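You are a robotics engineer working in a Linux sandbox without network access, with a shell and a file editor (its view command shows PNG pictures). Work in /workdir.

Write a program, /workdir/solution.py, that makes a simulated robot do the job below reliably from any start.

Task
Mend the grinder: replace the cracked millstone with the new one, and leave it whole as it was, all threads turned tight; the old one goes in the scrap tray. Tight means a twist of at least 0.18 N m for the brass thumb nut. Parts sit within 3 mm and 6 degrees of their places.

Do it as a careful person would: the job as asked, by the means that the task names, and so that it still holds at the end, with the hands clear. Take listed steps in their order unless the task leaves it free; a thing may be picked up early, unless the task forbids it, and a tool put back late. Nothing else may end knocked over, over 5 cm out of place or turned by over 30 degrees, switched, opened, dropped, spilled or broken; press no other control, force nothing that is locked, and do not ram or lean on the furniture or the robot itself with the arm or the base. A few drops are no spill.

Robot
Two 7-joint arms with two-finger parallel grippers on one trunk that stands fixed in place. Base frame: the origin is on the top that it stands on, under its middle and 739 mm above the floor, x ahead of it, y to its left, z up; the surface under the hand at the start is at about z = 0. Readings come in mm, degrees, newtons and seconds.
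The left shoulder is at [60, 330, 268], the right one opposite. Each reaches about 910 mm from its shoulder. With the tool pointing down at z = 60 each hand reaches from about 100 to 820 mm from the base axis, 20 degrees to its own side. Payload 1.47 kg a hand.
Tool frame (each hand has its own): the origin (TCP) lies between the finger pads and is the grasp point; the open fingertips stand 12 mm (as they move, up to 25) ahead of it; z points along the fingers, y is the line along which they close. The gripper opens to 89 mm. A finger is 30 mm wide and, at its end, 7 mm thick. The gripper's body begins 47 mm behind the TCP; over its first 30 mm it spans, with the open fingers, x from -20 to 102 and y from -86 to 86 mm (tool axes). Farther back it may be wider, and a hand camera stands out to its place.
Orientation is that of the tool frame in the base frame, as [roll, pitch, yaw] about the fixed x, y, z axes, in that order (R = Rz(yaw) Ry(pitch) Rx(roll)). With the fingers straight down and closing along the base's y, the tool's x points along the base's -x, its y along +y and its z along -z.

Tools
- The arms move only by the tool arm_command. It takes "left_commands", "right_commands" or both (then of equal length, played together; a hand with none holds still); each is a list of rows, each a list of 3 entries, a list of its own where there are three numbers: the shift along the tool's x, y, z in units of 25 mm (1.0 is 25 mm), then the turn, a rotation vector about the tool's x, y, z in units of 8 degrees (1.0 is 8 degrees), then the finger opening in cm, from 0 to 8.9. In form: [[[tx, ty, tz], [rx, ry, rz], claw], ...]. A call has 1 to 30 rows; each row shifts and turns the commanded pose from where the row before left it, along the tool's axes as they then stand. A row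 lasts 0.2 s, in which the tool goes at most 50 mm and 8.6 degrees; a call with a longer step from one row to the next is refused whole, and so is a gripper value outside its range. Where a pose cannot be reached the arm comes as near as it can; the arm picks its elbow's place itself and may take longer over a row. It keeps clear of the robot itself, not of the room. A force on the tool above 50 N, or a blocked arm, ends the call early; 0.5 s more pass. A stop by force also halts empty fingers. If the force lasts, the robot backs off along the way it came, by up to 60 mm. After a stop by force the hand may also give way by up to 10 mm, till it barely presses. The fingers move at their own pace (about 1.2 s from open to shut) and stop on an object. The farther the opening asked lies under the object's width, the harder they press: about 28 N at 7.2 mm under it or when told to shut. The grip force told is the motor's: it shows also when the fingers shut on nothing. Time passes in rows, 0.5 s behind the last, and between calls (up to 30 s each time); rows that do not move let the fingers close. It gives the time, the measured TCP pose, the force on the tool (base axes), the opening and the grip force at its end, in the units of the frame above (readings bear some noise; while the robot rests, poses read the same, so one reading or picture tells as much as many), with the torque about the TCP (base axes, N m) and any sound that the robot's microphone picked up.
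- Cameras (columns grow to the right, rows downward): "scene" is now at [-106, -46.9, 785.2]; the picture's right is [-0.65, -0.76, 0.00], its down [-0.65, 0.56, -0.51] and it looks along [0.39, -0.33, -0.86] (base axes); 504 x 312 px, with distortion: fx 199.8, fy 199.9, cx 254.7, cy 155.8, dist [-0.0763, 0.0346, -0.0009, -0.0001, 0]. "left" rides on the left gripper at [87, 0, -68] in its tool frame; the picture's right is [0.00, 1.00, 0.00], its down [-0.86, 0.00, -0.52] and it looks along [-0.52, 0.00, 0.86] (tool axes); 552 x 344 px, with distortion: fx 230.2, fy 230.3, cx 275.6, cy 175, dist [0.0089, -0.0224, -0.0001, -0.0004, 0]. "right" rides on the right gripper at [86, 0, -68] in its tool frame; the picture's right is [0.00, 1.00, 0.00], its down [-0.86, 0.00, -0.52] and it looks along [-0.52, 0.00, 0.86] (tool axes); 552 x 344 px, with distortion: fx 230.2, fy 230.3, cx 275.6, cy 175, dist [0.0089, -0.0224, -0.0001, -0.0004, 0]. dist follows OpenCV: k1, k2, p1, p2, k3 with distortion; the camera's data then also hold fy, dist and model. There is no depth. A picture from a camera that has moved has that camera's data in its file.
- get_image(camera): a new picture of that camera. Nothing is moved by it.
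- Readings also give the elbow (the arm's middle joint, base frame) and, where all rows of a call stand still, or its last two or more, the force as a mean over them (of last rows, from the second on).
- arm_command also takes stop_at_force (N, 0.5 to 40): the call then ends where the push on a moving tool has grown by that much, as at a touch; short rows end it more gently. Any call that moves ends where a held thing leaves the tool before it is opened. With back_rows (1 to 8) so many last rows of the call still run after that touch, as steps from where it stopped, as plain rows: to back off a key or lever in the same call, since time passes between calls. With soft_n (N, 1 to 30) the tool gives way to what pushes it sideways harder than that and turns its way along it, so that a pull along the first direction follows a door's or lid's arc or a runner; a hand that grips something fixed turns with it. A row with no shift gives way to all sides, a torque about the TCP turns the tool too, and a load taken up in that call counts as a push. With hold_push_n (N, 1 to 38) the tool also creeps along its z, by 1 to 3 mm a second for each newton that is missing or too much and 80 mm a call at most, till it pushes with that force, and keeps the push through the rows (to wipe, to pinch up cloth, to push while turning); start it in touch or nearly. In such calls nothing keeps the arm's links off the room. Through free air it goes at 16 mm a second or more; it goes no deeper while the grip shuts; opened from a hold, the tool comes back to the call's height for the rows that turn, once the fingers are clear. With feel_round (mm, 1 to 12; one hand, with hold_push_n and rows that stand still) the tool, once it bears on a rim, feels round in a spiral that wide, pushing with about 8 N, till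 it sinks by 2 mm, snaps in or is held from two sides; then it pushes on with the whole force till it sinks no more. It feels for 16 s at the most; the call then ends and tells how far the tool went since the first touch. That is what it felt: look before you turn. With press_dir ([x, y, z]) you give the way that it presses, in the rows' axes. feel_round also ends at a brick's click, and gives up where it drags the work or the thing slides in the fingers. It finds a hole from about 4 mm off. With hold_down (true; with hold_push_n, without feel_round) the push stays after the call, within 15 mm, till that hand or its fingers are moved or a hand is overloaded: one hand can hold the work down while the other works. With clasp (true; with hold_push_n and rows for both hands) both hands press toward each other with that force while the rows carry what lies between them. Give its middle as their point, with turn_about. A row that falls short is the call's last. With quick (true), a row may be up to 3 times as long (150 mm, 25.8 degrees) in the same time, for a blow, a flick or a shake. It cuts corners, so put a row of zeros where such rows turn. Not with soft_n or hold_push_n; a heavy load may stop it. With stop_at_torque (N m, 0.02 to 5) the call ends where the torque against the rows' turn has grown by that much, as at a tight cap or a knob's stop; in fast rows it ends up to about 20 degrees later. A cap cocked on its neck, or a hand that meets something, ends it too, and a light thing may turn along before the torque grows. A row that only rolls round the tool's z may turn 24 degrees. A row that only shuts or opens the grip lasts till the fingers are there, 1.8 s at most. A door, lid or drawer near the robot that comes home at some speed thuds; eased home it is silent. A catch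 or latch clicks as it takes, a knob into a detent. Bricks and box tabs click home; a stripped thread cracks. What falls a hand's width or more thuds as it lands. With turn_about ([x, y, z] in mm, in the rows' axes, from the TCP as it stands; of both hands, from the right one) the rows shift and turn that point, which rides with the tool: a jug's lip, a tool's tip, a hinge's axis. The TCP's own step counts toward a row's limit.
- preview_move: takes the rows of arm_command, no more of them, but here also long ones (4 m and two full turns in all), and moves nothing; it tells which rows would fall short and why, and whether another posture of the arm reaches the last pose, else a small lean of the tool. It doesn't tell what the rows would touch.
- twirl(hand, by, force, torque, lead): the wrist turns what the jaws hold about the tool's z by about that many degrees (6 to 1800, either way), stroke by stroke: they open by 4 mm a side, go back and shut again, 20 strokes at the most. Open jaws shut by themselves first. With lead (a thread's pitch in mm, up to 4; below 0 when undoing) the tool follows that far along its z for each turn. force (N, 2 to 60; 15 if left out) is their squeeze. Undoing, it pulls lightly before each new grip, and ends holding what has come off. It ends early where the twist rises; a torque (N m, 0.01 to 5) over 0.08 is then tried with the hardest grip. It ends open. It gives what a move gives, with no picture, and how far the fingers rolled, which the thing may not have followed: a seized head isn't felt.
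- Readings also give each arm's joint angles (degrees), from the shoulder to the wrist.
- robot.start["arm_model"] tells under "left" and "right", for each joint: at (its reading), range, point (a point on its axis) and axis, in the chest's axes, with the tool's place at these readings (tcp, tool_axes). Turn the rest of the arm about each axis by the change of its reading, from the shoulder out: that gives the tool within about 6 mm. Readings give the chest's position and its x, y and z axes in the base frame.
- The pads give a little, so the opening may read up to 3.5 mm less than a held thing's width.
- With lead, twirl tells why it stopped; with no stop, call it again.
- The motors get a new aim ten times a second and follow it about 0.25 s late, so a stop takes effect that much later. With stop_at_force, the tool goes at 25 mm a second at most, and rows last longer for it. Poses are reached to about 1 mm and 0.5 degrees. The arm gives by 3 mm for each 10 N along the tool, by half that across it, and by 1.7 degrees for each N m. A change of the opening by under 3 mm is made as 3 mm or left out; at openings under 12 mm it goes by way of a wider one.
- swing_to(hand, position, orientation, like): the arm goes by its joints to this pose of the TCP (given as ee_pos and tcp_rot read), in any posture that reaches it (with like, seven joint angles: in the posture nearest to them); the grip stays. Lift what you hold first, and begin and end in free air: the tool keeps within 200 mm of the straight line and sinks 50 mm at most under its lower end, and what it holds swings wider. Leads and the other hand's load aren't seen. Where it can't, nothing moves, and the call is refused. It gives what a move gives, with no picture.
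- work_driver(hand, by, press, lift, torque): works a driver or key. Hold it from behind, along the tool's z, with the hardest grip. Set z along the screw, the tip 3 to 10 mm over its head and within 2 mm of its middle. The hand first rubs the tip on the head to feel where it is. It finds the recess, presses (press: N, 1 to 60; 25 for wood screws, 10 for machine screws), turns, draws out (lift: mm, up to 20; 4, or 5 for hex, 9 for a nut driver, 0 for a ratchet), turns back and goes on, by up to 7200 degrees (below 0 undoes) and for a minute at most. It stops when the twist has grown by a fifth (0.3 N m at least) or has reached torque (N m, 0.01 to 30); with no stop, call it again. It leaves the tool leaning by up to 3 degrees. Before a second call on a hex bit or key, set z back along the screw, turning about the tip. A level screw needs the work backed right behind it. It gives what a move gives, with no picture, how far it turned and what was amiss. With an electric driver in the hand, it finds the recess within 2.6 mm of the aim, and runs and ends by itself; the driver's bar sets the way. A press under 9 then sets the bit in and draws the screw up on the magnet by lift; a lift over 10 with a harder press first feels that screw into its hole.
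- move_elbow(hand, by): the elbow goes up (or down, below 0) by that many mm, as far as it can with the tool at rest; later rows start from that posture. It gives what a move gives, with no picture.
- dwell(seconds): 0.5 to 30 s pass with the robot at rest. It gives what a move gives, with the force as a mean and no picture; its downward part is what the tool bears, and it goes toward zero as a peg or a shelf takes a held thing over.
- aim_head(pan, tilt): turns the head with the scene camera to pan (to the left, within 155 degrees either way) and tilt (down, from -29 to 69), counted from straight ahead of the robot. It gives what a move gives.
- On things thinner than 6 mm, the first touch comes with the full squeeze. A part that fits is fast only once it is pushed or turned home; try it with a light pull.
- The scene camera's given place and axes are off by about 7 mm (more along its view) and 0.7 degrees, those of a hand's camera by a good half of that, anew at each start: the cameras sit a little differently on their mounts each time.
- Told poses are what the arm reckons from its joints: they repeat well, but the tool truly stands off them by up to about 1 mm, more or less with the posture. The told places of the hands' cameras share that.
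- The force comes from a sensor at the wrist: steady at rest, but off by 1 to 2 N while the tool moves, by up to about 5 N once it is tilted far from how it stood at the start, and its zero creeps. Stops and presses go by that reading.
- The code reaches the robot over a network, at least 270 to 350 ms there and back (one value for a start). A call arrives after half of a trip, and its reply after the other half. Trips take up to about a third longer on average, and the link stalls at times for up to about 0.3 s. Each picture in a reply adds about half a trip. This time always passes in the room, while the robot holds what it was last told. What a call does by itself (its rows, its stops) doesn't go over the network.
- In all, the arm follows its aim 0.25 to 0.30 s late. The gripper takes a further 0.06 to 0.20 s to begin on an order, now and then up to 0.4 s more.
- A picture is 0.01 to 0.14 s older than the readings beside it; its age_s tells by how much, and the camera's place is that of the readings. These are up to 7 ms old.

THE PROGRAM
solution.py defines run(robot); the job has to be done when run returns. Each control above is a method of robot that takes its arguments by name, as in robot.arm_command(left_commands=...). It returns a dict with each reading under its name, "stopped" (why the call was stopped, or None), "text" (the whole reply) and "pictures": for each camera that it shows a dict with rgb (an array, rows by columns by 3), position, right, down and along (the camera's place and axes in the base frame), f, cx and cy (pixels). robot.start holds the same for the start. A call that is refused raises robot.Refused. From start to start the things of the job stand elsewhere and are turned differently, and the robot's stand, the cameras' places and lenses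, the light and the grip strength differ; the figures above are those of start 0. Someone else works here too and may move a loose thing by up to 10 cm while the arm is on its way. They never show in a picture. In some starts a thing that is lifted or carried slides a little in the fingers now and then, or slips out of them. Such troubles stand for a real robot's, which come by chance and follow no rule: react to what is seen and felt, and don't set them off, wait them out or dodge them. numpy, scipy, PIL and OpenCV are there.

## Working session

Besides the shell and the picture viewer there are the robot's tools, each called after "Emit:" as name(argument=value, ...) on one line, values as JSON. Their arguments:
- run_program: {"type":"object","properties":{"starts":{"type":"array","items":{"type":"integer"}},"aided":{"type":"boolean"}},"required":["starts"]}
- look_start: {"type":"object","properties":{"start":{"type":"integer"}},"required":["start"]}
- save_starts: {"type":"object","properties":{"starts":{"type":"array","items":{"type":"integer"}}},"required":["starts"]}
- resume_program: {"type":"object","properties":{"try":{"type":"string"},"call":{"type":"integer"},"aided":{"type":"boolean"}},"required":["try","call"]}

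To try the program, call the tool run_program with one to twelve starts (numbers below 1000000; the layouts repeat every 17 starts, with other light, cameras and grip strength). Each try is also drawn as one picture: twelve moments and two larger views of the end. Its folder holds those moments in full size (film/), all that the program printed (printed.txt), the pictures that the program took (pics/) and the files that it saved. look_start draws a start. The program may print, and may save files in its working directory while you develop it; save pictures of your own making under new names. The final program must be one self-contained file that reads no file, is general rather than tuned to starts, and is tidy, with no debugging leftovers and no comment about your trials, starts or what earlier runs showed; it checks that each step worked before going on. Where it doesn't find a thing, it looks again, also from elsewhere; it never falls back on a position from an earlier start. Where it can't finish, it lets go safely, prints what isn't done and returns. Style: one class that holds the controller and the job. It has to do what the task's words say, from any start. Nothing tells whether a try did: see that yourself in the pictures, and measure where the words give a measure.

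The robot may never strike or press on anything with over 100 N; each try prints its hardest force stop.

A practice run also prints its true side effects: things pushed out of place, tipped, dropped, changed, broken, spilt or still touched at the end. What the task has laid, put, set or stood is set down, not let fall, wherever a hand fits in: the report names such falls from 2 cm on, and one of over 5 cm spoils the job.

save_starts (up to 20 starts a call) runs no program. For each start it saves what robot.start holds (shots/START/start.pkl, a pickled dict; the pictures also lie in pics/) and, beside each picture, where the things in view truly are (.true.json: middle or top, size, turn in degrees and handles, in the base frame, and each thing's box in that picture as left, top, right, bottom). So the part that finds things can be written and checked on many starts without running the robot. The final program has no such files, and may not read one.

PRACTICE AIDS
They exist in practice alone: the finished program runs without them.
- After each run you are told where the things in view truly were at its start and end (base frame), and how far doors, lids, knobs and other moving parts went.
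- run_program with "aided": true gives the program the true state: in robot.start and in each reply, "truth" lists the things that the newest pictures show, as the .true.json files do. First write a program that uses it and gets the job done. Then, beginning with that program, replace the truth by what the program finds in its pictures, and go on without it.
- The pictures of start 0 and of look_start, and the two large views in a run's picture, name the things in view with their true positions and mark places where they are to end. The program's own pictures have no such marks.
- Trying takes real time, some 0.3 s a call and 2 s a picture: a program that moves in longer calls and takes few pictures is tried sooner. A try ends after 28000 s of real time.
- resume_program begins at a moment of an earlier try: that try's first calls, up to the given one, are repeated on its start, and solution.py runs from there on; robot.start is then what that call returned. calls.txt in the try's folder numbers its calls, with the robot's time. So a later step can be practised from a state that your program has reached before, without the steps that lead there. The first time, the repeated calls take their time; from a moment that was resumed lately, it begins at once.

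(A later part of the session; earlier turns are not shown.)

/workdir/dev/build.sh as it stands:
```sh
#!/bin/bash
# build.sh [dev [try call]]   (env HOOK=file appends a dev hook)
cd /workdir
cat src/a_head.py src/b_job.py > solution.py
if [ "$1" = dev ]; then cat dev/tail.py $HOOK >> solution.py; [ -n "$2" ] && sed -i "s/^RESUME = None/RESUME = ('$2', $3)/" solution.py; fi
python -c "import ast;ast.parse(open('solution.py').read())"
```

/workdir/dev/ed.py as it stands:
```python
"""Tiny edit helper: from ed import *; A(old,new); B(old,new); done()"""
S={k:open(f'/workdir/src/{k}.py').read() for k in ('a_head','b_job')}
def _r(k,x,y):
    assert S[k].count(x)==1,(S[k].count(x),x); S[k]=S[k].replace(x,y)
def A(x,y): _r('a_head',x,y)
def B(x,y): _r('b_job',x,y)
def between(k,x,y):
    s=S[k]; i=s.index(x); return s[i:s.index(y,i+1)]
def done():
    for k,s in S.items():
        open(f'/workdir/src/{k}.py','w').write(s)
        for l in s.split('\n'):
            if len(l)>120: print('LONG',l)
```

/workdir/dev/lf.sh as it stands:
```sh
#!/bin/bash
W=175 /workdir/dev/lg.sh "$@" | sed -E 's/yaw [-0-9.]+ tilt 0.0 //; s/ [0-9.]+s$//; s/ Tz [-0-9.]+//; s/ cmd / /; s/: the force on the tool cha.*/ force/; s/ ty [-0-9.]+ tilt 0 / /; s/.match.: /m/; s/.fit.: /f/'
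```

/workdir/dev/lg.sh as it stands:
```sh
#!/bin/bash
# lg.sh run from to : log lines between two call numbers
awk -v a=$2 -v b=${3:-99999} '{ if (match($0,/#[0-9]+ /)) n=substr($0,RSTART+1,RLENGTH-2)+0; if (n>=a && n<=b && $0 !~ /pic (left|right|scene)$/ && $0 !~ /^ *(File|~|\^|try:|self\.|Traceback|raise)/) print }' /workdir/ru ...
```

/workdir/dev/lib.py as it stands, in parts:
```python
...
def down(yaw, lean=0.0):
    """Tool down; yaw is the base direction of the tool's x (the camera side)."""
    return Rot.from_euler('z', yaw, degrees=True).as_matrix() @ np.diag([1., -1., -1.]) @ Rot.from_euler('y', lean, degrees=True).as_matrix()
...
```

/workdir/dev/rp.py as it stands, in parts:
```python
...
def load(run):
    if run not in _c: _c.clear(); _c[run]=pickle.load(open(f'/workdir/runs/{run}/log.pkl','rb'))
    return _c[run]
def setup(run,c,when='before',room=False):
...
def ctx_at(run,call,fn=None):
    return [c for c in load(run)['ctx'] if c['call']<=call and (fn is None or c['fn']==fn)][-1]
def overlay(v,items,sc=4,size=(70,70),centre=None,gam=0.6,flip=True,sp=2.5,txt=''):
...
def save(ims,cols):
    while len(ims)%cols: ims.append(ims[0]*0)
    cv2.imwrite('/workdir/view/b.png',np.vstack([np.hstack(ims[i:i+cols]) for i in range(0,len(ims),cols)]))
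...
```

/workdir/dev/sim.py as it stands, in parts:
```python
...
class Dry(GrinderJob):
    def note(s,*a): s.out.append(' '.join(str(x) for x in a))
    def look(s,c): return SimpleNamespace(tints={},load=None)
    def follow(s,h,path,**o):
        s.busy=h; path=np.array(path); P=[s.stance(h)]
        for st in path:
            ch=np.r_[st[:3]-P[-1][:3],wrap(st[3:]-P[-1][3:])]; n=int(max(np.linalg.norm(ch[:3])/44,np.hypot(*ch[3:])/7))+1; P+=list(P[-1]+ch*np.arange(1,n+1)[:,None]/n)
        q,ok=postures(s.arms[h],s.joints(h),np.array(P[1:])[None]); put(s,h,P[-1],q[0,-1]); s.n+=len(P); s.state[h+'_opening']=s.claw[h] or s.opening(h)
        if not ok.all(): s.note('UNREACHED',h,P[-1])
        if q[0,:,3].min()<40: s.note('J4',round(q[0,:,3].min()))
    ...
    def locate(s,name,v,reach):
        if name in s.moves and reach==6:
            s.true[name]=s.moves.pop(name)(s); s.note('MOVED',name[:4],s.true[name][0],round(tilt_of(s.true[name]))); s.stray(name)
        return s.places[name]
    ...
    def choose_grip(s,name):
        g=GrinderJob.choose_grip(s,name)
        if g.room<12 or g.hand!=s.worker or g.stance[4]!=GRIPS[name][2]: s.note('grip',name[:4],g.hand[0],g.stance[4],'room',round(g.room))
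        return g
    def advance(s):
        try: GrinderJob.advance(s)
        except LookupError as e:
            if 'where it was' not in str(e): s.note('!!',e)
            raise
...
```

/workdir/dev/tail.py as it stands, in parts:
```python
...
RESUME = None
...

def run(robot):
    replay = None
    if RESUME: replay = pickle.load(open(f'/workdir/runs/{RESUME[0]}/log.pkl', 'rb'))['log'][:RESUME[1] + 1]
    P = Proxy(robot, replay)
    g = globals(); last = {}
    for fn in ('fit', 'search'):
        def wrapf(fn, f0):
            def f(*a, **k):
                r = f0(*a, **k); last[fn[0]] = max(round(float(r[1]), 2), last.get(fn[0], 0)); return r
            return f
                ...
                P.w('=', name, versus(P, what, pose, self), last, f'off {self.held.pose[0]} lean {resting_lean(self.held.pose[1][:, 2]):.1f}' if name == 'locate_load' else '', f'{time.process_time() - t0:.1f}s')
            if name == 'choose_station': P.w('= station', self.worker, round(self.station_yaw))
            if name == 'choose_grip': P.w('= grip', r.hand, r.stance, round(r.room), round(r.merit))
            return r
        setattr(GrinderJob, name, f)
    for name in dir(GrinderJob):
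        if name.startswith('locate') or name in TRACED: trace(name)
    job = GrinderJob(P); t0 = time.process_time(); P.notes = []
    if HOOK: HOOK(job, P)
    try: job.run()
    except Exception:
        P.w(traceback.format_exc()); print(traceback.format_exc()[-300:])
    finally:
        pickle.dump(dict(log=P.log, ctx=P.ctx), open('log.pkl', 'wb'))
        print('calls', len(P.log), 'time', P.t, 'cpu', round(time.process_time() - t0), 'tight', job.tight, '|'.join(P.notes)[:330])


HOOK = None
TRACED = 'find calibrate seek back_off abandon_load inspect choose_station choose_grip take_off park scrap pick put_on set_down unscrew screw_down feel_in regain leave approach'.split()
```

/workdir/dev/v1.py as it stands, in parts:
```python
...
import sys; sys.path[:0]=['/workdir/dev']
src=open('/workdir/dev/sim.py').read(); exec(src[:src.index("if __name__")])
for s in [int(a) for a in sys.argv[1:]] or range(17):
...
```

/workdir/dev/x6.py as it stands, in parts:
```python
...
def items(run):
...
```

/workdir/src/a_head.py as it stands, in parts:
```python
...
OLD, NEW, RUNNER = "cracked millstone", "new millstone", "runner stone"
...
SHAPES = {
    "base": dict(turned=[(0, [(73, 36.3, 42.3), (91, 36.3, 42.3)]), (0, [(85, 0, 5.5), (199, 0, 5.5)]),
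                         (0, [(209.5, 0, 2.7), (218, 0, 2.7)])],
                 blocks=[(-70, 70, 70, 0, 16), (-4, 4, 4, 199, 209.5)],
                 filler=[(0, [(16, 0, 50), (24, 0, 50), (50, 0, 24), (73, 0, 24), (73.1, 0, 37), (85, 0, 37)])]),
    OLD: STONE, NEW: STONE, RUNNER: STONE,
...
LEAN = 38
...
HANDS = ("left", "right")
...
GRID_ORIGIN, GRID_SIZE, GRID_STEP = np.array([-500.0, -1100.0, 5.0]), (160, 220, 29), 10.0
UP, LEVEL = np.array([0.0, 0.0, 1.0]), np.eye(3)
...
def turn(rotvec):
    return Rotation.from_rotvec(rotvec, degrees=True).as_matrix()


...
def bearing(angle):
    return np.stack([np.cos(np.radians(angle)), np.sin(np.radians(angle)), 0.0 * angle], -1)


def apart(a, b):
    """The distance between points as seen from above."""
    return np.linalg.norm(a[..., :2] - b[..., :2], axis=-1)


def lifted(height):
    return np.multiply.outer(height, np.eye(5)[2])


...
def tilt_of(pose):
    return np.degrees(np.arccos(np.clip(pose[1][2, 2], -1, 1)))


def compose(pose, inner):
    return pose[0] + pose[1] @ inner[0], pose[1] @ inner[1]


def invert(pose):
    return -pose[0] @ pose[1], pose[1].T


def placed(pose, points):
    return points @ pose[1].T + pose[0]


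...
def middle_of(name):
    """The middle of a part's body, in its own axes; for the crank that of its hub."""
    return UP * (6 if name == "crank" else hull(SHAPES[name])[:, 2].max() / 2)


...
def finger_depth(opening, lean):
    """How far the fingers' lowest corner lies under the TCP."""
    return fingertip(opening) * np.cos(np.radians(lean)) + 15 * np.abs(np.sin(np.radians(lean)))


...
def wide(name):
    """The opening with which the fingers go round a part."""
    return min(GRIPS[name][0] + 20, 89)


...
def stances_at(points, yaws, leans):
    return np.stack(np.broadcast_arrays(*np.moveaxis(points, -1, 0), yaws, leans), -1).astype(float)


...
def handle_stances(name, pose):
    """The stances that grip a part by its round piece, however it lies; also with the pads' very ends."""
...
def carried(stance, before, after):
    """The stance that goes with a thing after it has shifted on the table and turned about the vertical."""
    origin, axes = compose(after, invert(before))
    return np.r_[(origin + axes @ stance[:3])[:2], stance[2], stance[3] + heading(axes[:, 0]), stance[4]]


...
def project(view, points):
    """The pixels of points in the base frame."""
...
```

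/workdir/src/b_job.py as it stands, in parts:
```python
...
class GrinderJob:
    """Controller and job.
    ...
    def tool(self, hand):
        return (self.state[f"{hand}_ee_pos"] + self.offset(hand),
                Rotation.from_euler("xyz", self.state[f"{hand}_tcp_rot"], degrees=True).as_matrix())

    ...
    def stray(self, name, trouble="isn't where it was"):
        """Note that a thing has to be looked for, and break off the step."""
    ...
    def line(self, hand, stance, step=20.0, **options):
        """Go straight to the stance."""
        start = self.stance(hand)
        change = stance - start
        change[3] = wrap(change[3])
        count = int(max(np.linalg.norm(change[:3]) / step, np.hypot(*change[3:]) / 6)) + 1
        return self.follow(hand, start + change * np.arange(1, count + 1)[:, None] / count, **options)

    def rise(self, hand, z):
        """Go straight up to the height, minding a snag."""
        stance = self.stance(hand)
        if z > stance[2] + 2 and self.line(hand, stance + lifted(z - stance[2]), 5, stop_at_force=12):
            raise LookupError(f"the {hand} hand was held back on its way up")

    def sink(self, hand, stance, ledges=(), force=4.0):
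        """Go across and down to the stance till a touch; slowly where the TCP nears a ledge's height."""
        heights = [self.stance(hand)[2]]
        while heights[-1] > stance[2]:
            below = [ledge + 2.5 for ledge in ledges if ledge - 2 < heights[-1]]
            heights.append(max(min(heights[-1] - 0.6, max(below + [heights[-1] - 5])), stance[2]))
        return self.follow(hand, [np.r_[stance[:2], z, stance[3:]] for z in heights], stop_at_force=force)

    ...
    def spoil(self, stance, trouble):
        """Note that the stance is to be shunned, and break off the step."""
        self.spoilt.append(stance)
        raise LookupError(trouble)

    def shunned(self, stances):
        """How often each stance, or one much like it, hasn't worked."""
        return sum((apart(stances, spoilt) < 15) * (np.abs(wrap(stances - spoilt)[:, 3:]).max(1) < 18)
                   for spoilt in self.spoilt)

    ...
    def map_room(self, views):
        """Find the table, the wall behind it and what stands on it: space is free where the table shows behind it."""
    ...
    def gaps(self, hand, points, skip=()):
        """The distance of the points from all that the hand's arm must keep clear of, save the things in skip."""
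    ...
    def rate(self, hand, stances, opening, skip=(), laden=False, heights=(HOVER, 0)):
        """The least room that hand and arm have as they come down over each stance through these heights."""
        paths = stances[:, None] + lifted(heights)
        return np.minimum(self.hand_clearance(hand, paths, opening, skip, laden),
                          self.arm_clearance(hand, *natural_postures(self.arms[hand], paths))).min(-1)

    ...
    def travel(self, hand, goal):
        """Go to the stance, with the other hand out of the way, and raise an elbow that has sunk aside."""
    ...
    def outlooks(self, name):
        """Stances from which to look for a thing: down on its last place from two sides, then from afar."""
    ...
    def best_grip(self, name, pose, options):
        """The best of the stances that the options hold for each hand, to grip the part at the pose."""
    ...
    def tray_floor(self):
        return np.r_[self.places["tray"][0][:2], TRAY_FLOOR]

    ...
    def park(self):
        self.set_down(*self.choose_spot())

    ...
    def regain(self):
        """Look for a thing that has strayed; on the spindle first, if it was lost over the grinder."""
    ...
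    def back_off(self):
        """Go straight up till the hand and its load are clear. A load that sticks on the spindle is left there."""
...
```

```bash
cd /workdir && cp -r src bak/v2c && PYTHONPATH=dev python - <<'EOF'
from ed import *
A('''OVER_SPINDLE = 233
HOVER = 70
''','''OVER_SPINDLE = 233
HOVER = 70
DRAG = 100
''')
A('''def upright(position''','''def cells_of(points):
    """The index of each point in the grid that maps the room."""
    return tuple(np.clip(np.round((points - GRID_ORIGIN) / GRID_STEP).astype(int), 0, np.array(GRID_SIZE) - 1).T)


def upright(position''')
B('''        cells = np.clip(np.round((flat - GRID_ORIGIN) / GRID_STEP).astype(int), 0, np.array(GRID_SIZE) - 1)
''','')
B('''self.room.gaps[tuple(cells.T)]''','''self.room.gaps[cells_of(flat)]''')
B('''        if grip.room < -3:
            self.stray(name, "lies where no hand has room to take it")
        return grip
''','''        return grip

    def choose_drag(self, name):
        """The best stance in which shut fingers bear on a flat stone, to drag it toward the hand."""
        origin, yaws = self.places[name][0], np.arange(0, 360, 6)
        stances = stances_at(origin + 19 * bearing(yaws) + (STONE_HEIGHT + finger_depth(0, LEAN)) * UP, yaws, LEAN)
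        track, drags = np.linspace(0, DRAG, 5)[:, None, None] * bearing(yaws), []
        for hand in HANDS:
            free = self.gaps(hand, origin + track + 9 * UP, [name])
            room = np.min([self.rate(hand, stances + np.pad(shift, ((0, 0), (0, 2))), 0, [name]) for shift in track], 0)
            room[(free.min(0) < np.minimum(free[0], 34) - 1) | (free[-1] < 40)] = -1000
            room[self.room.margin[cells_of(origin + track[-1])[:2]] < 50] = -1000
            merit = room - 12 * self.shunned(stances)
            k = merit.argmax()
            drags.append(SimpleNamespace(hand=hand, stance=stances[k], room=room[k], merit=merit[k]))
        return max(drags, key=lambda drag: drag.merit)
''')
B('''    def pick(self, name):
        """Take a part from the table, looking again on the way, since it may have been moved."""
        planned, grip = self.places[name], self.choose_grip(name)
        hand, self.claw[grip.hand] = grip.hand, wide(name)
''','''    def drag(self, name, hand, stance):
        """Draw a flat stone out of a tight spot, with the shut fingers pressed on its top."""
        planned, self.claw[hand] = self.places[name], 0
        self.travel(hand, stance + lifted(HOVER))
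        stance = carried(stance, planned, self.locate(name, self.look(hand), 10))
        touched = self.sink(hand, stance - lifted(5), stance[2] + np.array([3, -1]), 2)
        if not touched:
            self.stray(name)
        if self.stance(hand)[2] > stance[2] + 5:
            self.spoil(stance, f"the {hand} hand touched something on its way down")
        shift = DRAG * bearing(stance[3])
        self.line(hand, self.stance(hand) + np.r_[shift, 0, 0], 5, hold_push_n=4, press_dir=self.down(hand))
        self.places[name] = planned[0] + shift, planned[1]
        self.rise(hand, stance[2] + HOVER)
        self.locate(name, self.look(hand), 24)

    def pick(self, name):
        """Take a part from the table, looking again on the way, since it may have been moved."""
        planned, grip = self.places[name], self.choose_grip(name)
        if min(grip.room, grip.merit) < 6 and SHAPES[name] is STONE and tilt_of(planned) % 180 < 1:
            drag = self.choose_drag(name)
            if drag.merit > max(grip.merit, 8):
                self.drag(name, drag.hand, drag.stance)
                return
        if grip.room < -3:
            self.stray(name, "lies where no hand has room to take it")
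        hand, self.claw[grip.hand] = grip.hand, wide(name)
''')
B('''    def load_pose(self):''','''    def down(self, hand):
        """The way down, in the tool's axes."""
        return (-self.tool(hand)[1][2]).tolist()

    def load_pose(self):''')
B('''press_dir=list(-self.tool(hand)[1][2]))''','''press_dir=self.down(hand))''')
A('''STONE = dict(turned=[(0, [(0.5, 6.5, 28.7), (18, 6.5, 28.7)])])''','''STONE_HEIGHT = 18
STONE = dict(turned=[(0, [(0.5, 6.5, 28.7), (STONE_HEIGHT, 6.5, 28.7)])])''')
done()
EOF
sed -i "s/^TRACED = 'find/TRACED = 'drag find/" dev/tail.py
python - <<'EOF'
import re
s=open('/workdir/dev/sim.py').read()
s=s.replace("    def advance(s):","""    def drag(s,name,h,st):
        s.note('drag',name[:4],h[0],st); s.claw[h]=0; s.travel(h,st+lifted(HOVER)); s.follow(h,[st]); sh=DRAG*bearing(st[3]); s.follow(h,[st+np.r_[sh,0,0]]); s.places[name]=(s.places[name][0]+sh,s.places[name][1]); s.rise(h,st[2]+HOVER)
    def advance(s):""")
open('/workdir/dev/sim.py','w').write(s)
EOF
export OMP_NUM_THREADS=1 OPENBLAS_NUM_THREADS=1; (python dev/sim.py 0 1 2 3 4 5 6 7 8 > /tmp/s1.txt 2>&1 &) ; python dev/sim.py 9 10 11 12 13 14 15 16 > /tmp/s2.txt 2>&1; sleep 20; cat /tmp/s1.txt /tmp/s2.txt | cut -c1-260
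```

```text
0 OK right 0|set crac r 38 tray rows 1278 7s
1 OK left 30|set crac l 38 tray rows 1245 6s
2 OK right 0|set crac r 38 tray rows 1273 7s
3 OK right 0|set crac r 38 tray rows 1392 8s
4 OK right 0|set crac r 38 tray rows 1288 6s
5 OK right 0|set crac r 38 tray|grip new  r 28.0 room -3|drag new  r [ 146.1 -243.9   46.9  342.    38. ] rows 1280 9s
6 OK right 0|set crac r 38 tray rows 1189 7s
7 OK right 0|set crac r 38 tray rows 1286 6s
8 OK left 0|set crac l 38 tray rows 1295 7s
9 OK right 0|set crac r 38 tray|grip new  r 19.0 room 17|set new  r 19  rows 1356 10s
10 OK right 0|set crac r 38 tray rows 1238 7s
11 OK left 30|set crac l 38 tray rows 1251 6s
12 OK left 30|set crac l 38 tray rows 1334 6s
13 OK left 30|set crac l 38 tray rows 1270 5s
14 OK right 0|set crac r 38 tray rows 1366 12s
15 OK right 0|set crac r 38 tray rows 1258 9s
16 OK left 30|set crac l 38 tray rows 1352 6s
```

```bash
cd /workdir && python - <<'EOF'
s=open('dev/tail.py').read()
s=s.replace("""    if HOOK: HOOK(job, P)
""","""    if RESUME: restore(job, P)
    if HOOK: HOOK(job, P)
""")
s=s.replace("""def run(robot):
    replay = None""","""def restore(job, P):
    old = pickle.load(open(f'/workdir/runs/{RESUME[0]}/log.pkl', 'rb')); L = old['log']
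    P.ctx = [c for c in old['ctx'] if c['call'] <= RESUME[1]]; keep = list(P.ctx)
    for n in (1, 2): job.state.update(L[n][2])
    P.log = L[:3]; views = [job.look(L[n][1]['camera']) for n in (3, 4, 5)]
    job.places = [c for c in keep if c['fn'] == 'find'][2]['after']['places']; job.map_room(views)
    d = copy.deepcopy(keep[-1]['after']); job.state.update(d.pop('state')); vars(job).update(d)
    for e in L[:RESUME[1] + 1]:
        if isinstance(e[2], dict): P.note(e[2]); job.state.update({k: v for k, v in e[2].items() if k != 'pictures'})
    P.log = L[:RESUME[1] + 1]; P.ctx = keep
    job.scrapped = OLD in job.places and apart(job.places[OLD][0], job.tray_floor()) < 20
    job.get_ready = lambda: None


def run(robot):
    replay = None""")
open('dev/tail.py','w').write(s)
EOF
grep -n "#16[2-4]" runs/024_start5/log.txt | cut -c1-120; sed -n 160,166p runs/024_start5/calls.txt | cut -c1-150
cat > dev/h2.py <<'EOF'
def HOOK(job, P):
    f0 = GrinderJob.put_on
    def put_on(job):
        f0(job); raise ZeroDivisionError
    GrinderJob.put_on = put_on
EOF
HOOK=dev/h2.py dev/build.sh dev 024_start5 163
```

```text
238:    #162 393s cmd r n=15 stop_at_force=12 [ 408.1 -431.1  109.4] [-20.4  37.8  -0.2] F [-0.2  0.  -0.1] Tz 0.0 op 72
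239:    #163 pic right
244:  #164 397s cmd r n=12 [ 138.2 -236.3  100.3] [ 6.2 28.1  0.3] F [-0.1 -0.3  0. ] Tz 0.0 op 78.0 
160 387.5 s arm_command
161 388.9 s arm_command
162 392.8 s arm_command
163 393.1 s get_image
164 396.9 s arm_command
165 397.3 s get_image
166 399.0 s arm_command
```

Emit:
resume_program(try="024_start5", call=163, aided=true)

```text
start 5: the program crashed; ended at 459 s after 23 calls; force stops 0; side effects: none; picture: runs/026_start5/film.png
truly, at the start (base frame, mm): new millstone middle [128.0, -238.0, 9.0], turned -30.0 degrees; grey runner stone middle [201.0, -124.0, 112.0], turned -45.0 degrees; stone cover middle [201.0, -124.0, 116.0], turned -45.0 degrees; grinder hopper middle [201.0, -124.0, 163.0], turned -45.0 degrees; grinder crank middle [228.0, -150.0, 219.0], turned -45.0 degrees; brass thumb nut middle [201.0, -124.0, 219.0], turned -45.0 degrees; scrap top [407.0, -432.0, 4.0], turned -53.0 degrees; scrap tray middle [407.0, -432.0, 11.0], turned -53.0 degrees; grinder base middle [201.0, -124.0, 109.0], turned -45.0 degrees
truly, at the end (base frame, mm): new millstone middle [201.0, -124.0, 94.0], turned 74.0 degrees; grey runner stone middle [519.0, -290.0, 9.0], turned -96.0 degrees; stone cover middle [341.0, 160.0, 31.0], turned 19.0 degrees; grinder hopper middle [191.0, 101.0, 28.0], turned -29.0 degrees; grinder crank middle [408.0, -208.0, 20.0], turned -80.0 degrees; brass thumb nut middle [282.0, 39.0, 8.0], turned -8.0 degrees; cracked millstone middle [408.0, -431.0, 13.0], turned -122.0 degrees; scrap top [407.0, -432.0, 4.0], turned -53.0 degrees; grinder base middle [201.0, -124.0, 109.0], turned -45.0 degrees
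~~~^^
  File "solution.py", line 1582, in work
    self.advance()
    ~~~~~~~~~~~~^^
  File "solution.py", line 1560, in advance
    self.put_on()
    ~~~~~~~~~~~^^
  File "solution.py", line 1756, in put_on
    f0(job); raise ZeroDivisionError
             ^^^^^^^^^^^^^^^^^^^^^^^
ZeroDivisionError

Traceback (most recent call last):
  File "solution.py", line 1747, in run
    pickle.dump(dict(log=P.log, ctx=P.ctx), open('log.pkl', 'wb'))
    ~~~~~~~~~~~^^^^^^^^^^^^^^^^^^^^^^^^^^^^^^^^^^^^^^^^^^^^^^^^^^^
AttributeError: Can't get local object 'restore.<locals>.<lambda>'
```

```bash
cd /workdir && sed -i "s/    job.get_ready = lambda: None/    GrinderJob.get_ready = lambda job: None/" dev/tail.py && cat runs/026_start5/log.txt | cut -c1-200 | tail -42; grep -n "" solution.py | sed -n '1,3p;1560p' | cut -c1-80; wc -l src/*.py
```

```text
  #171 418s cmd r n=7 [ 222.8 -268.3  105.7] [-50.3  38.2  -0.2] F [0.2 0.  0. ] Tz 0.01 op 77.5 
  #172 pic right
  = locate new millstone at [ 221.5 -268.5    0. ] yaw 0.0 tilt 0.0 ERR [-0.7 -0.1  0. ] true yaw -30.0 tilt 0 {'s': 0.86, 'f': 0.66}  0.0s
  #173 422s cmd r n=15 stop_at_force=4.0 [ 222.4 -268.9   36.3] [-49.7  38.    0.3] F [0.1 0.3 0.2] Tz 0.03 op 77.5 
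  #174 pic right
  = locate new millstone at [ 220.6 -268.8    0. ] yaw 0.0 tilt 0.0 ERR [-1.1 -0.9  0. ] true yaw -30.0 tilt 0 {'s': 0.78, 'f': 0.68}  0.0s
  #175 424s cmd r n=1 stop_at_force=4 [ 220.  -268.1   35.2] [-50.2  37.8  -0.4] F [ 0.2  0.1 -0.4] Tz 0.02 op 77.5 
  #176 426s cmd r n=1 [ 220.  -268.6   35.1] [-50.2  37.9  -0.2] F [ 0.1  0.1 -0.1] Tz 0.02 op 56.7 
  #177 430s cmd r n=15 stop_at_force=12 [ 220.1 -268.8  106.2] [-50.1  37.7   0.2] F [ 0.4  0.2 -1.4] Tz 0.04 op 56.7 
> put_on new millstone
  #178 435s cmd r n=21 [ 200.6 -123.1  267.4] [55.8 37.8 -0.3] F [-0.2 -0.3 -1. ] Tz 0.0 op 56.4 
  #179 pic right
  = locate_load new millstone at [ 201.5 -121.4  231.9] yaw 55.7 tilt 1.1 ERR [ 0.1  0.7 -0.1] true yaw 74.0 tilt 0 {'s': 0.64, 'f': 0.73} off [23.5 -0.5 26.2] lean 38.2 0.0s
  = locate_base base at [ 200.1 -122.5   -0.1] yaw -44.7 tilt 0.0 ERR [ 0.8  1.6 -0.1] true yaw -45.0 tilt 0 {'s': 0.67, 'f': 0.69}  0.1s
  > feel_in new millstone
    #180 442s cmd r n=27 stop_at_force=2 [ 199.3 -124.9  228.8] [56.2 38.1  0.3] F [ 0.1 -0.2 -0.7] Tz -0.01 op 56.4 STOP stopped in row 26 (right hand): the force on the tool change
    #181 446s cmd r n=16 stop_at_force=5 [ 199.4 -124.6  154.3] [55.7 38.3 -0.2] F [ 0.  -0.2 -0.6] Tz 0.01 op 56.4 
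    #182 449s cmd r n=16 stop_at_force=5 [ 199.5 -125.   120.5] [55.8 38.2 -0.3] F [-0.6 -0.5  0.2] Tz 0.0 op 56.4 STOP stopped in row 13 (right hand): the force on the tool change
  #183 451s cmd r n=1 [ 199.4 -125.   120.5] [55.7 38.2  0.2] F [-0.3 -0.5  0. ] Tz 0.01 op 71.6 
  #184 454s cmd r n=10 stop_at_force=12 [ 199.  -125.4  165.7] [55.7 38.1  0.2] F [-0.3 -0.4 -0.2] Tz -0.01 op 77.5 
  #185 pic right
  = locate_base base at [ 200.6 -123.1   -0.9] yaw -45.2 tilt 0.0 ERR [ 0.5  0.9 -0.9] true yaw -45.0 tilt 0 {'s': 0.71, 'f': 0.76}  0.1s
  = locate_top new millstone at [ 199.9 -123.1   84.1] yaw -45.2 tilt 0.0 ERR [ 0.1  1.4 -0.9] true yaw 74.0 tilt 0 {'s': 0.67, 'f': 0.66}  0.0s
  #186 459s cmd r n=21 stop_at_force=12 [ 199.  -125.5  267.4] [55.8 38.2 -0.3] F [-0.5 -0.7  0.2] Tz 0.0 op 77.5 
Traceback (most recent call last):
  File "solution.py", line 1743, in run
    try: job.run()
         ~~~~~~~^^
  File "solution.py", line 1601, in run
    self.work()
    ~~~~~~~~~^^
  File "solution.py", line 1582, in work
    self.advance()
    ~~~~~~~~~~~~^^
  File "solution.py", line 1560, in advance
    self.put_on()
    ~~~~~~~~~~~^^
  File "solution.py", line 1756, in put_on
    f0(job); raise ZeroDivisionError
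             ^^^^^^^^^^^^^^^^^^^^^^^
ZeroDivisionError

1:"""Mend the grinder: strip it, swap the cracked millstone for the new one, and
2:
3:Lengths are in mm and angles in degrees. A pose is (origin, axes) in the base 
1560:                self.put_on()
  641 src/a_head.py
  972 src/b_job.py
 1613 total
```

```bash
cd /workdir && cat runs/026_start5/log.txt | cut -c1-200 | sed -n 1,22p
```

```text
#3 pic left
= mount left [ 86.4  -1.2 -68.8] 0.84 {'s': 0.84, 'f': 0.84}
#4 pic right
= mount right [ 84.2   1.9 -66.7] 0.74 {'s': 0.95, 'f': 0.74}
#5 pic scene
> pick new millstone 
  > choose_grip new millstone 
  = grip right [ 129.  -237.    28.8   18.    28. ] -3 -4
  > drag new millstone right 
    #164 398s cmd r n=12 [ 145.4 -243.   119.3] [-17.9  38.3   0. ] F [-0.1 -0.2  0. ] Tz -0.01 op 0.0 
    #165 pic right
    = locate new millstone at [ 128.1 -237.7    0. ] yaw 0.0 tilt 0.0 ERR [0.  0.3 0. ] true yaw -30.0 tilt 0 {'s': 0.93, 'f': 0.68}  0.0s
    #166 403s cmd r n=16 stop_at_force=2 [ 147.3 -243.6   51.6] [-17.9  38.    0.1] F [ 0.2  0.2 -0.1] Tz 0.03 op 0.0 
    #167 406s cmd r n=15 stop_at_force=2 [ 146.5 -243.4   46.2] [-17.9  37.9   0.1] F [0.  0.  0.3] Tz 0.02 op 0.0 STOP stopped in row 12 (right hand): the force on the tool change
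    #168 411s cmd r n=21 hold_push_n=4 press_dir=[0.614285200098943, -0.001377210836340903, 0.7890828829912063] [ 241.  -274.2   46.1] [-17.9  38.2   0. ] F [-2.8  1.3  5.4] Tz 0.0 op 0.0 
    #169 415s cmd r n=15 stop_at_force=12 [ 241.3 -274.3  115.7] [-17.9  37.9   0.1] F [0.2 0.2 0.3] Tz 0.03 op 0.0 
    #170 pic right
    = locate new millstone at [ 222.9 -268.7    0. ] yaw 0.0 tilt 0.0 ERR [0.7 0.5 0. ] true yaw -30.0 tilt 0 {'s': 0.92, 'f': 0.71}  0.0s
> pick new millstone 
  > choose_grip new millstone 
  = grip right [ 222.9 -268.7   35.4  310.    38. ] 36 20
  #171 418s cmd r n=7 [ 222.8 -268.3  105.7] [-50.3  38.2  -0.2] F [0.2 0.  0. ] Tz 0.01 op 77.5 
```

```bash
cd /workdir && grep -n -A2 "= locate cracked" runs/024_start23/log.txt | cut -c1-130; grep -B1 "= locate cracked" runs/024_start23/log.txt | head -2
cat > dev/h3.py <<'EOF'
def HOOK(job, P):
    def work(job):
        for name in (NEW, RUNNER, 'nut'):
            try:
                while not job.held: job.pick(name)
                half = middle_of(name), LEVEL
                job.held.pose = compose(compose(compose(job.held.pose, half), (np.zeros(3), turn([0, 180, 0]))), invert(half))
                job.park()
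                for _ in range(6):
                    if tilt_of(job.places[name]) < 1: break
                    try:
                        job.pick(name)
                        if job.held: job.park()
                    except LookupError:
                        job.back_off()
                        if job.strayed: job.regain()
                for (hand, st), _ in zip(job.outlooks(name), range(2)):
                    job.claw[hand] = 89; job.travel(hand, st); job.locate(name, job.look(hand), 24)
                g = job.best_grip(name, job.places[name], {job.worker: handle_stances(name, job.places[name])})
                job.claw[g.hand] = wide(name); job.travel(g.hand, g.stance + lifted(HOVER)); job.locate(name, job.look(g.hand), 24)
            except LookupError:
                job.back_off()
                while job.strayed or job.held:
                    job.park() if job.held else job.regain()
    GrinderJob.work = work
EOF
```

```text
229:    = locate cracked millstone at [ 257.  -446.6    4. ] yaw -40.1 tilt 0.0 ERR [2.  0.8 0. ] true yaw -176.0 tilt 0 {'s': 0.9
230-> pick new millstone 
231-  > choose_grip new millstone 
    #161 pic right
    = locate cracked millstone at [ 257.  -446.6    4. ] yaw -40.1 tilt 0.0 ERR [2.  0.8 0. ] true yaw -176.0 tilt 0 {'s': 0.92, 'f': 0.74}  0.0s
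```

```bash
cd /workdir && HOOK=dev/h3.py dev/build.sh dev 024_start23 161
```

```text
(no output)
```

Emit:
resume_program(try="024_start23", call=161, aided=true)

```text
start 23: the program ran to its end; ended at 650 s after 94 calls; force stops 0; side effects: none; picture: runs/027_start23/film.png
truly, at the start (base frame, mm): new millstone middle [275.0, -281.0, 9.0], turned -27.0 degrees; grey runner stone middle [255.0, -130.0, 112.0], turned -90.0 degrees; stone cover middle [255.0, -130.0, 116.0], turned -90.0 degrees; grinder hopper middle [255.0, -130.0, 163.0], turned -90.0 degrees; grinder crank middle [255.0, -168.0, 219.0], turned -90.0 degrees; brass thumb nut middle [255.0, -130.0, 219.0], turned -90.0 degrees; scrap top [257.0, -450.0, 4.0], turned -89.0 degrees; grinder leaflet middle [525.0, -423.0, 133.0], turned -87.0 degrees; scrap tray middle [257.0, -450.0, 11.0], turned -89.0 degrees; grinder base middle [255.0, -130.0, 109.0], turned -90.0 degrees
truly, at the end (base frame, mm): new millstone middle [579.0, 70.0, 9.0], turned -147.0 degrees; grey runner stone middle [431.0, 190.0, 9.0], turned 8.0 degrees; stone cover middle [252.0, 159.0, 31.0], turned -98.0 degrees; grinder hopper middle [520.0, -81.0, 28.0], turned -77.0 degrees; grinder crank middle [400.0, -58.0, 20.0], turned -93.0 degrees; brass thumb nut middle [313.0, 43.0, 8.0], turned -48.0 degrees; cracked millstone middle [255.0, -446.0, 13.0], turned -176.0 degrees; scrap top [257.0, -450.0, 4.0], turned -89.0 degrees
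calls 256 time 649.5 cpu 16 tight False
```

```bash
cd /workdir && grep -E "^ *(=|!!|> (park|pick))" runs/027_start23/log.txt | cut -c1-175; grep " pic " runs/027_start23/log.txt | awk '{print $1}' | tr '\n' ' '
```

```text
= mount left [ 89.2   1.2 -74. ] 0.97 {'s': 0.9, 'f': 0.97}
= mount right [ 86.1   0.2 -75. ] 0.88 {'s': 0.96, 'f': 0.88}
> pick new millstone 
  = grip right [ 279.  -281.    35.4   30.    38. ] 20 19
  = locate new millstone at [ 275.6 -279.6    0. ] yaw 0.0 tilt 0.0 ERR [1.2 0.9 0. ] true yaw -27.0 tilt 0 {'s': 0.88, 'f': 0.8}  0.0s
  = locate new millstone at [ 273.8 -281.7    0. ] yaw 0.0 tilt 0.0 ERR [-1.4  0.   0. ] true yaw -27.0 tilt 0 {'s': 0.77, 'f': 0.71}  0.0s
> park new millstone
    = locate_load new millstone at [549.   70.4  99.4] yaw 0.6 tilt 89.3 ERR [-1.  -0.6 -1.5] true yaw -96.0 tilt 90 {'s': 0.86, 'f': 0.74} off [10.1  0.4 13.8] lean -51.6 0.0
    = locate new millstone at [549.9  63.7  28.7] yaw -5.4 tilt 90.0 ERR [-0.3  0.8 -0.3] true yaw -96.0 tilt 90 {'s': 0.73, 'f': 0.78}  0.2s
> pick new millstone 
  = grip left [558.8  62.9  35.1  -5.4  28. ] 40 17
  = locate new millstone at [551.   61.7  28.7] yaw -4.7 tilt 90.0 ERR [ 1.  -0.9 -0.3] true yaw -96.0 tilt 90 {'s': 0.75, 'f': 0.71}  0.4s
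  = locate new millstone at [550.   61.4  28.7] yaw -5.2 tilt 90.0 ERR [ 0.1 -1.4 -0.3] true yaw -96.0 tilt 90 {'s': 0.89, 'f': 0.71}  0.0s
> park new millstone
    = locate_load new millstone at [580.7  68.9  72.2] yaw -41.6 tilt 6.2 ERR [ 2.2 -0.5 -0.9] true yaw -149.0 tilt 174 {'s': 0.87, 'f': 0.75} off [-4.8  0.  12.2] lean -56.0 
    = locate new millstone at [580.   68.7   0. ] yaw -41.6 tilt 0.0 ERR [ 1.6 -0.3  0. ] true yaw -147.0 tilt 180 {'s': 1.0, 'f': 0.98}  0.0s
= locate new millstone at [581.5  67.    0. ] yaw -41.6 tilt 0.0 ERR [ 3.8 -0.7  0. ] true yaw -147.0 tilt 180 {'s': 1.0, 'f': 0.9}  0.0s
= locate new millstone at [577.8  66.5   0. ] yaw -41.6 tilt 0.0 ERR [3.6 0.7 0. ] true yaw -147.0 tilt 180 {'s': 1.0, 'f': 0.9}  0.0s
= locate new millstone at [578.3  71.8   0. ] yaw -41.6 tilt 0.0 ERR [0.5 1.9 0. ] true yaw -147.0 tilt 180 {'s': 0.96, 'f': 0.85}  0.0s
> pick runner stone 
  = grip right [399.9 101.5  29.9  90.   38. ] 40 21
  = locate runner stone at [399.9 101.3   0. ] yaw 96.4 tilt 0.0 ERR [1.3 1.1 0. ] true yaw -40.0 tilt 0 {'s': 0.83, 'f': 0.79}  0.0s
  = locate runner stone at [399.6  98.9   0. ] yaw 96.4 tilt 0.0 ERR [-1.1  1.4  0. ] true yaw -40.0 tilt 0 {'s': 0.69, 'f': 0.65}  0.0s
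> park runner stone
    = locate_load runner stone at [401.1 129.2  98.5] yaw 106.6 tilt 89.7 ERR [-0.8 -0.2 -1.4] true yaw -6.0 tilt 90 {'s': 0.82, 'f': 0.79} off [ 7.6  0.3 10.2] lean -51.3 0.0
    = locate runner stone at [404.1 129.5  28.7] yaw 84.2 tilt 90.0 ERR [-0.7  0.9 -0.3] true yaw -7.0 tilt 90 {'s': 0.75, 'f': 0.82}  0.2s
> pick runner stone 
  = grip right [405.  138.5  35.1  84.2  28. ] 35 21
  = locate runner stone at [406.1 147.2  28.7] yaw -97.8 tilt 90.0 ERR [-0.8  1.1 -0.3] true yaw -7.0 tilt 90 {'s': 0.8, 'f': 0.73}  0.3s
> pick runner stone 
  = grip right [404.9 138.3  35.1 -97.8  28. ] 20 16
  = locate runner stone at [406.7 148.8  28.7] yaw -98.0 tilt 90.0 ERR [-0.8 -0.7 -0.3] true yaw -7.0 tilt 90 {'s': 0.72, 'f': 0.83}  0.0s
  = locate runner stone at [406.7 149.3  28.7] yaw -98.1 tilt 90.0 ERR [-1.3 -0.8 -0.3] true yaw -7.0 tilt 90 {'s': 0.86, 'f': 0.8}  0.0s
> park runner stone
    = locate_load runner stone at [430.8 190.8  74.2] yaw -35.3 tilt 6.0 ERR [-0.5 -0.1 -0.9] true yaw 6.0 tilt 6 {'s': 0.91, 'f': 0.78} off [-4.9 -0.2  9.8] lean -56.0 0.0s
    = locate runner stone at [430.2 190.1   0. ] yaw -35.4 tilt 0.0 ERR [-0.8 -0.4  0. ] true yaw 8.0 tilt 0 {'s': 1.0, 'f': 0.96}  0.0s
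= locate runner stone at [430.2 191.8   0. ] yaw -35.4 tilt 0.0 ERR [-0.1  2.   0. ] true yaw 8.0 tilt 0 {'s': 1.0, 'f': 0.89}  0.0s
= locate runner stone at [427.9 190.4   0. ] yaw -35.4 tilt 0.0 ERR [0.9 3.  0. ] true yaw 8.0 tilt 0 {'s': 0.99, 'f': 0.88}  0.0s
= locate runner stone at [429.7 190.8   0. ] yaw -35.4 tilt 0.0 ERR [-0.1  1.6  0. ] true yaw 8.0 tilt 0 {'s': 0.94, 'f': 0.85}  0.0s
> pick nut 
  = grip right [279.6  39.7  26.8  50.    0. ] 40 22
  = locate nut at [279.9  40.4   0. ] yaw 149.6 tilt 0.0 ERR [-0.4  1.1 -0. ] true yaw -53.0 tilt 0 {'s': 0.97, 'f': 0.91}  0.0s
  = locate nut at [280.5  40.4   0. ] yaw 149.6 tilt 0.0 ERR [-0.1  0.6 -0. ] true yaw -53.0 tilt 0 {'s': 0.99, 'f': 0.68}  0.0s
> park nut
    = locate_load nut at [307.8  37.4  86. ] yaw -123.7 tilt 179.3 ERR [-3.5  0.3 -0. ] true yaw -47.0 tilt 1 {'s': 0.67, 'f': 0.48} off [-4.   0.  10.3] lean -0.2 0.0s
    = locate nut at [312.4  43.7   0. ] yaw -124.2 tilt 0.0 ERR [0.3 0.9 0. ] true yaw -48.0 tilt 0 {'s': 0.96, 'f': 0.91}  0.1s
= locate nut at [312.   44.5   0. ] yaw -124.2 tilt 0.0 ERR [0.8 1.6 0. ] true yaw -48.0 tilt 0 {'s': 1.0, 'f': 0.88}  0.1s
= locate nut at [314.1  44.9   0. ] yaw -124.2 tilt 0.0 ERR [0.4 2.1 0. ] true yaw -48.0 tilt 0 {'s': 1.0, 'f': 0.86}  0.2s
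= locate nut at [312.3  43.5   0. ] yaw -124.2 tilt 0.0 ERR [-0.   0.9  0. ] true yaw -48.0 tilt 0 {'s': 0.97, 'f': 0.93}  0.2s
#3 #4 #5 #163 #165 #170 #175 #178 #180 #184 #189 #191 #193 #197 #199 #201 #206 #211 #213 #216 #218 #223 #228 #230 #232 #234 #236 #238 #242 #247 #249 #251 #253 
```

```bash
cd /workdir && cat > dev/z1.py <<'EOF'
exec(open('/workdir/dev/rp.py').read().split("if __name__")[0])
run=sys.argv[1]; ims=[]
for k in sys.argv[2].split(','):
    c=ctx_at(run,int(k)); j,v,r=setup(run,c)
    pose=c.get('result') or j.places[c['what']]
    ctr=project(v,placed(pose,middle_of(c['what']))); d=np.linalg.norm(pose[0]-v.eye[0]); half=(20 if c['what']=='nut' else 38)*v.f/d
    ims.append(cv2.resize(overlay(v,[(dict(lines=[((0,0,0),(0,0,.1))]),pose)],120/half,(half,half),centre=ctr,gam=.8,txt=f"#{k} {c['what'][:6]}"),(240,240)))
save(ims,5)
EOF
python dev/z1.py 027_start23 163,165,175,178,180,189,191,193,197,199,206,211,213,216,218,223,228,230,232,236
```

```text
(no output)
```

View /workdir/view/b.png

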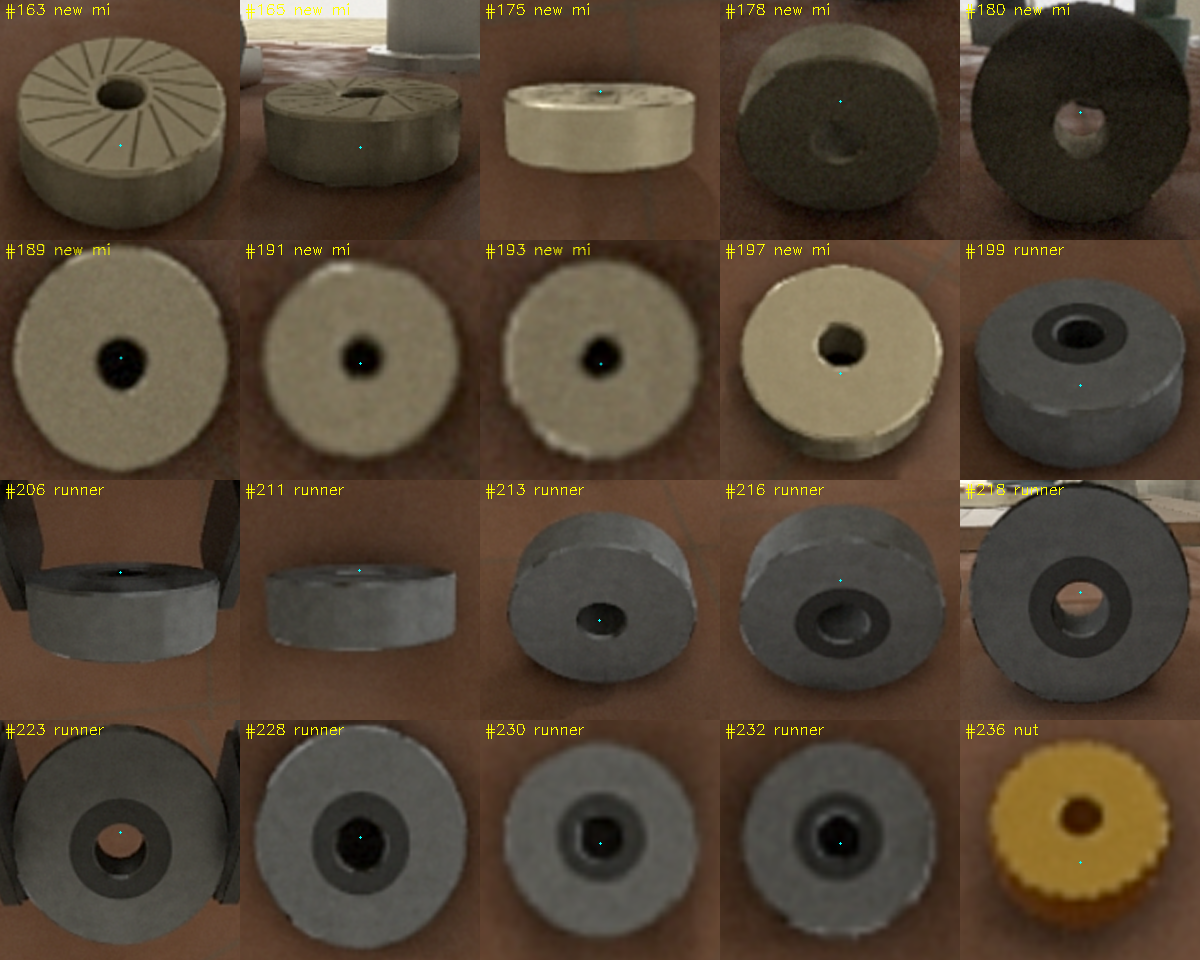

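```bash
cd /workdir && dev/lf.sh 024_start30 273 330 | grep -E "^ *(#[0-9]+ pic|=|!!|> (park|pick|put|screw))" | cut -c1-170 | head -50; grep " pic " runs/024_start30/log.txt | awk '{print $1}' | tail -32 | tr '\n' ' '
```

```text
 !! put_on LookupError('the nut slipped out of the fingers') 
 = find nut at [278.2 329.7 13.6] yaw -12.0 tilt 90.0 ERR [-0.3 2.2 0.6] ty 60.0 tilt 90 {'s': 0.7}
> pick nut 
 = grip left [288.4 327.5 31.4 -12. 28. ] 40 22
 = locate nut at [277.1 334.8 13.6] yaw -35.4 tilt 90.0 ERR [-4.2 3.4 0.6] ty 60.0 tilt 90 {'s': 0.73, 'f': 0.69}
> pick nut 
 = grip left [285.6 328.7 31.4 -35.4 28. ] 40 21
 = locate nut at [277.3 334.5 13.6] yaw -35.0 tilt 90.0 ERR [-4.8 1.3 0.6] ty 60.0 tilt 90 {'s': 0.74, 'f': 0.68}
 = locate nut at [280.4 333.2 13.6] yaw -34.7 tilt 90.0 ERR [-1.6 2.2 0.6] ty 60.0 tilt 90 {'s': 0.78, 'f': 0.48}
> park nut
 = locate_load nut at [489.7 249.8 70.4] yaw -11.0 tilt 5.8 ERR [-1.8 1.4 -0.6] ty 102.0 tilt 174 {'s': 0.82, 'f': 0.51} off [-1. 0.1 20.2] lean -56.0
 = locate nut at [490.8 249.2 0. ] ERR [-1.4 1. -15. ] ty 102.0 tilt 174 {'s': 0.97, 'f': 0.71}
> pick nut 
 = grip left [490.8 249.2 26.8 350. 0. ] 40 22
 = locate nut at [493.6 249.2 0. ] ERR [1.4 1.5 -15. ] ty 102.0 tilt 174 {'s': 0.96, 'f': 0.61}
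 = locate nut at [494.5 249.4 0. ] ERR [2.2 1.8 -15. ] ty 102.0 tilt 174 {'s': 0.79, 'f': 0.4}
> put_on nut
 = locate_load nut at [205.2 123.2 261.3] ERR [4.4 1. 0.3] ty 145.0 tilt 180 {'s': 0.71, 'f': 0.53} off [-0.1 0. 27.2] lean 0.1
 = locate_base base at [207.1 121.2 1. ] ERR [2.4 -0.1 1. ] {'s': 0.75, 'f': 0.79}
 !! put_on LookupError("the nut's thread didn't take") 
> put_on nut
 = locate_load nut at [207. 121.7 262. ] ERR [4.6 1.5 0. ] ty 145.0 tilt 180 {'s': 0.73, 'f': 0.48} off [-0.2 -0. 27.3] lean -0.0
 = locate_base base at [207.3 121. 1.4] ERR [2.5 -0.4 1.4] {'s': 0.75, 'f': 0.79}
 = locate_base base at [203.6 122. 1.1] ERR [-0.1 -2.4 1.1] {'s': 0.72, 'f': 0.76}
 = locate_top nut at [203.3 119.9 213.7] ERR [1.4 -0.9 1.7] ty -29.0 tilt 175 {'s': 0.71, 'f': 0.48}
> screw_down 
 = locate_base base at [205.2 119.7 1. ] ERR [0.4 0. 1. ] {'s': 0.75, 'f': 0.83}
 = locate_top nut at [205.3 119.6 212. ] ERR [0.5 0.1 -0. ] ty -29.0 tilt 175 {'s': 0.78, 'f': 0.64}
#1192 #1299 #1301 #1408 #1410 #1517 #1519 #1626 #1628 #1735 #1737 #1844 #1847 #1954 #1957 #2064 #2066 #2173 #2176 #2283 #2286 #2393 #2395 #2502 #2505 #2612 #2614 #2721 #2724 #2831 #2834 #2941 
```

```bash
cd /workdir && K=$(python - <<'EOF'
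import pickle
c=pickle.load(open('/workdir/runs/024_start30/log.pkl','rb'))['ctx']
print(','.join(str(x['call']) for x in c if x['what']=='nut' and 255<x['call']<345))
EOF
); echo $K; python dev/z1.py 024_start30 $K
```

```text
260,262,266,268,270,276,278,280,282,288,293,295,297,303,310,316,319
```

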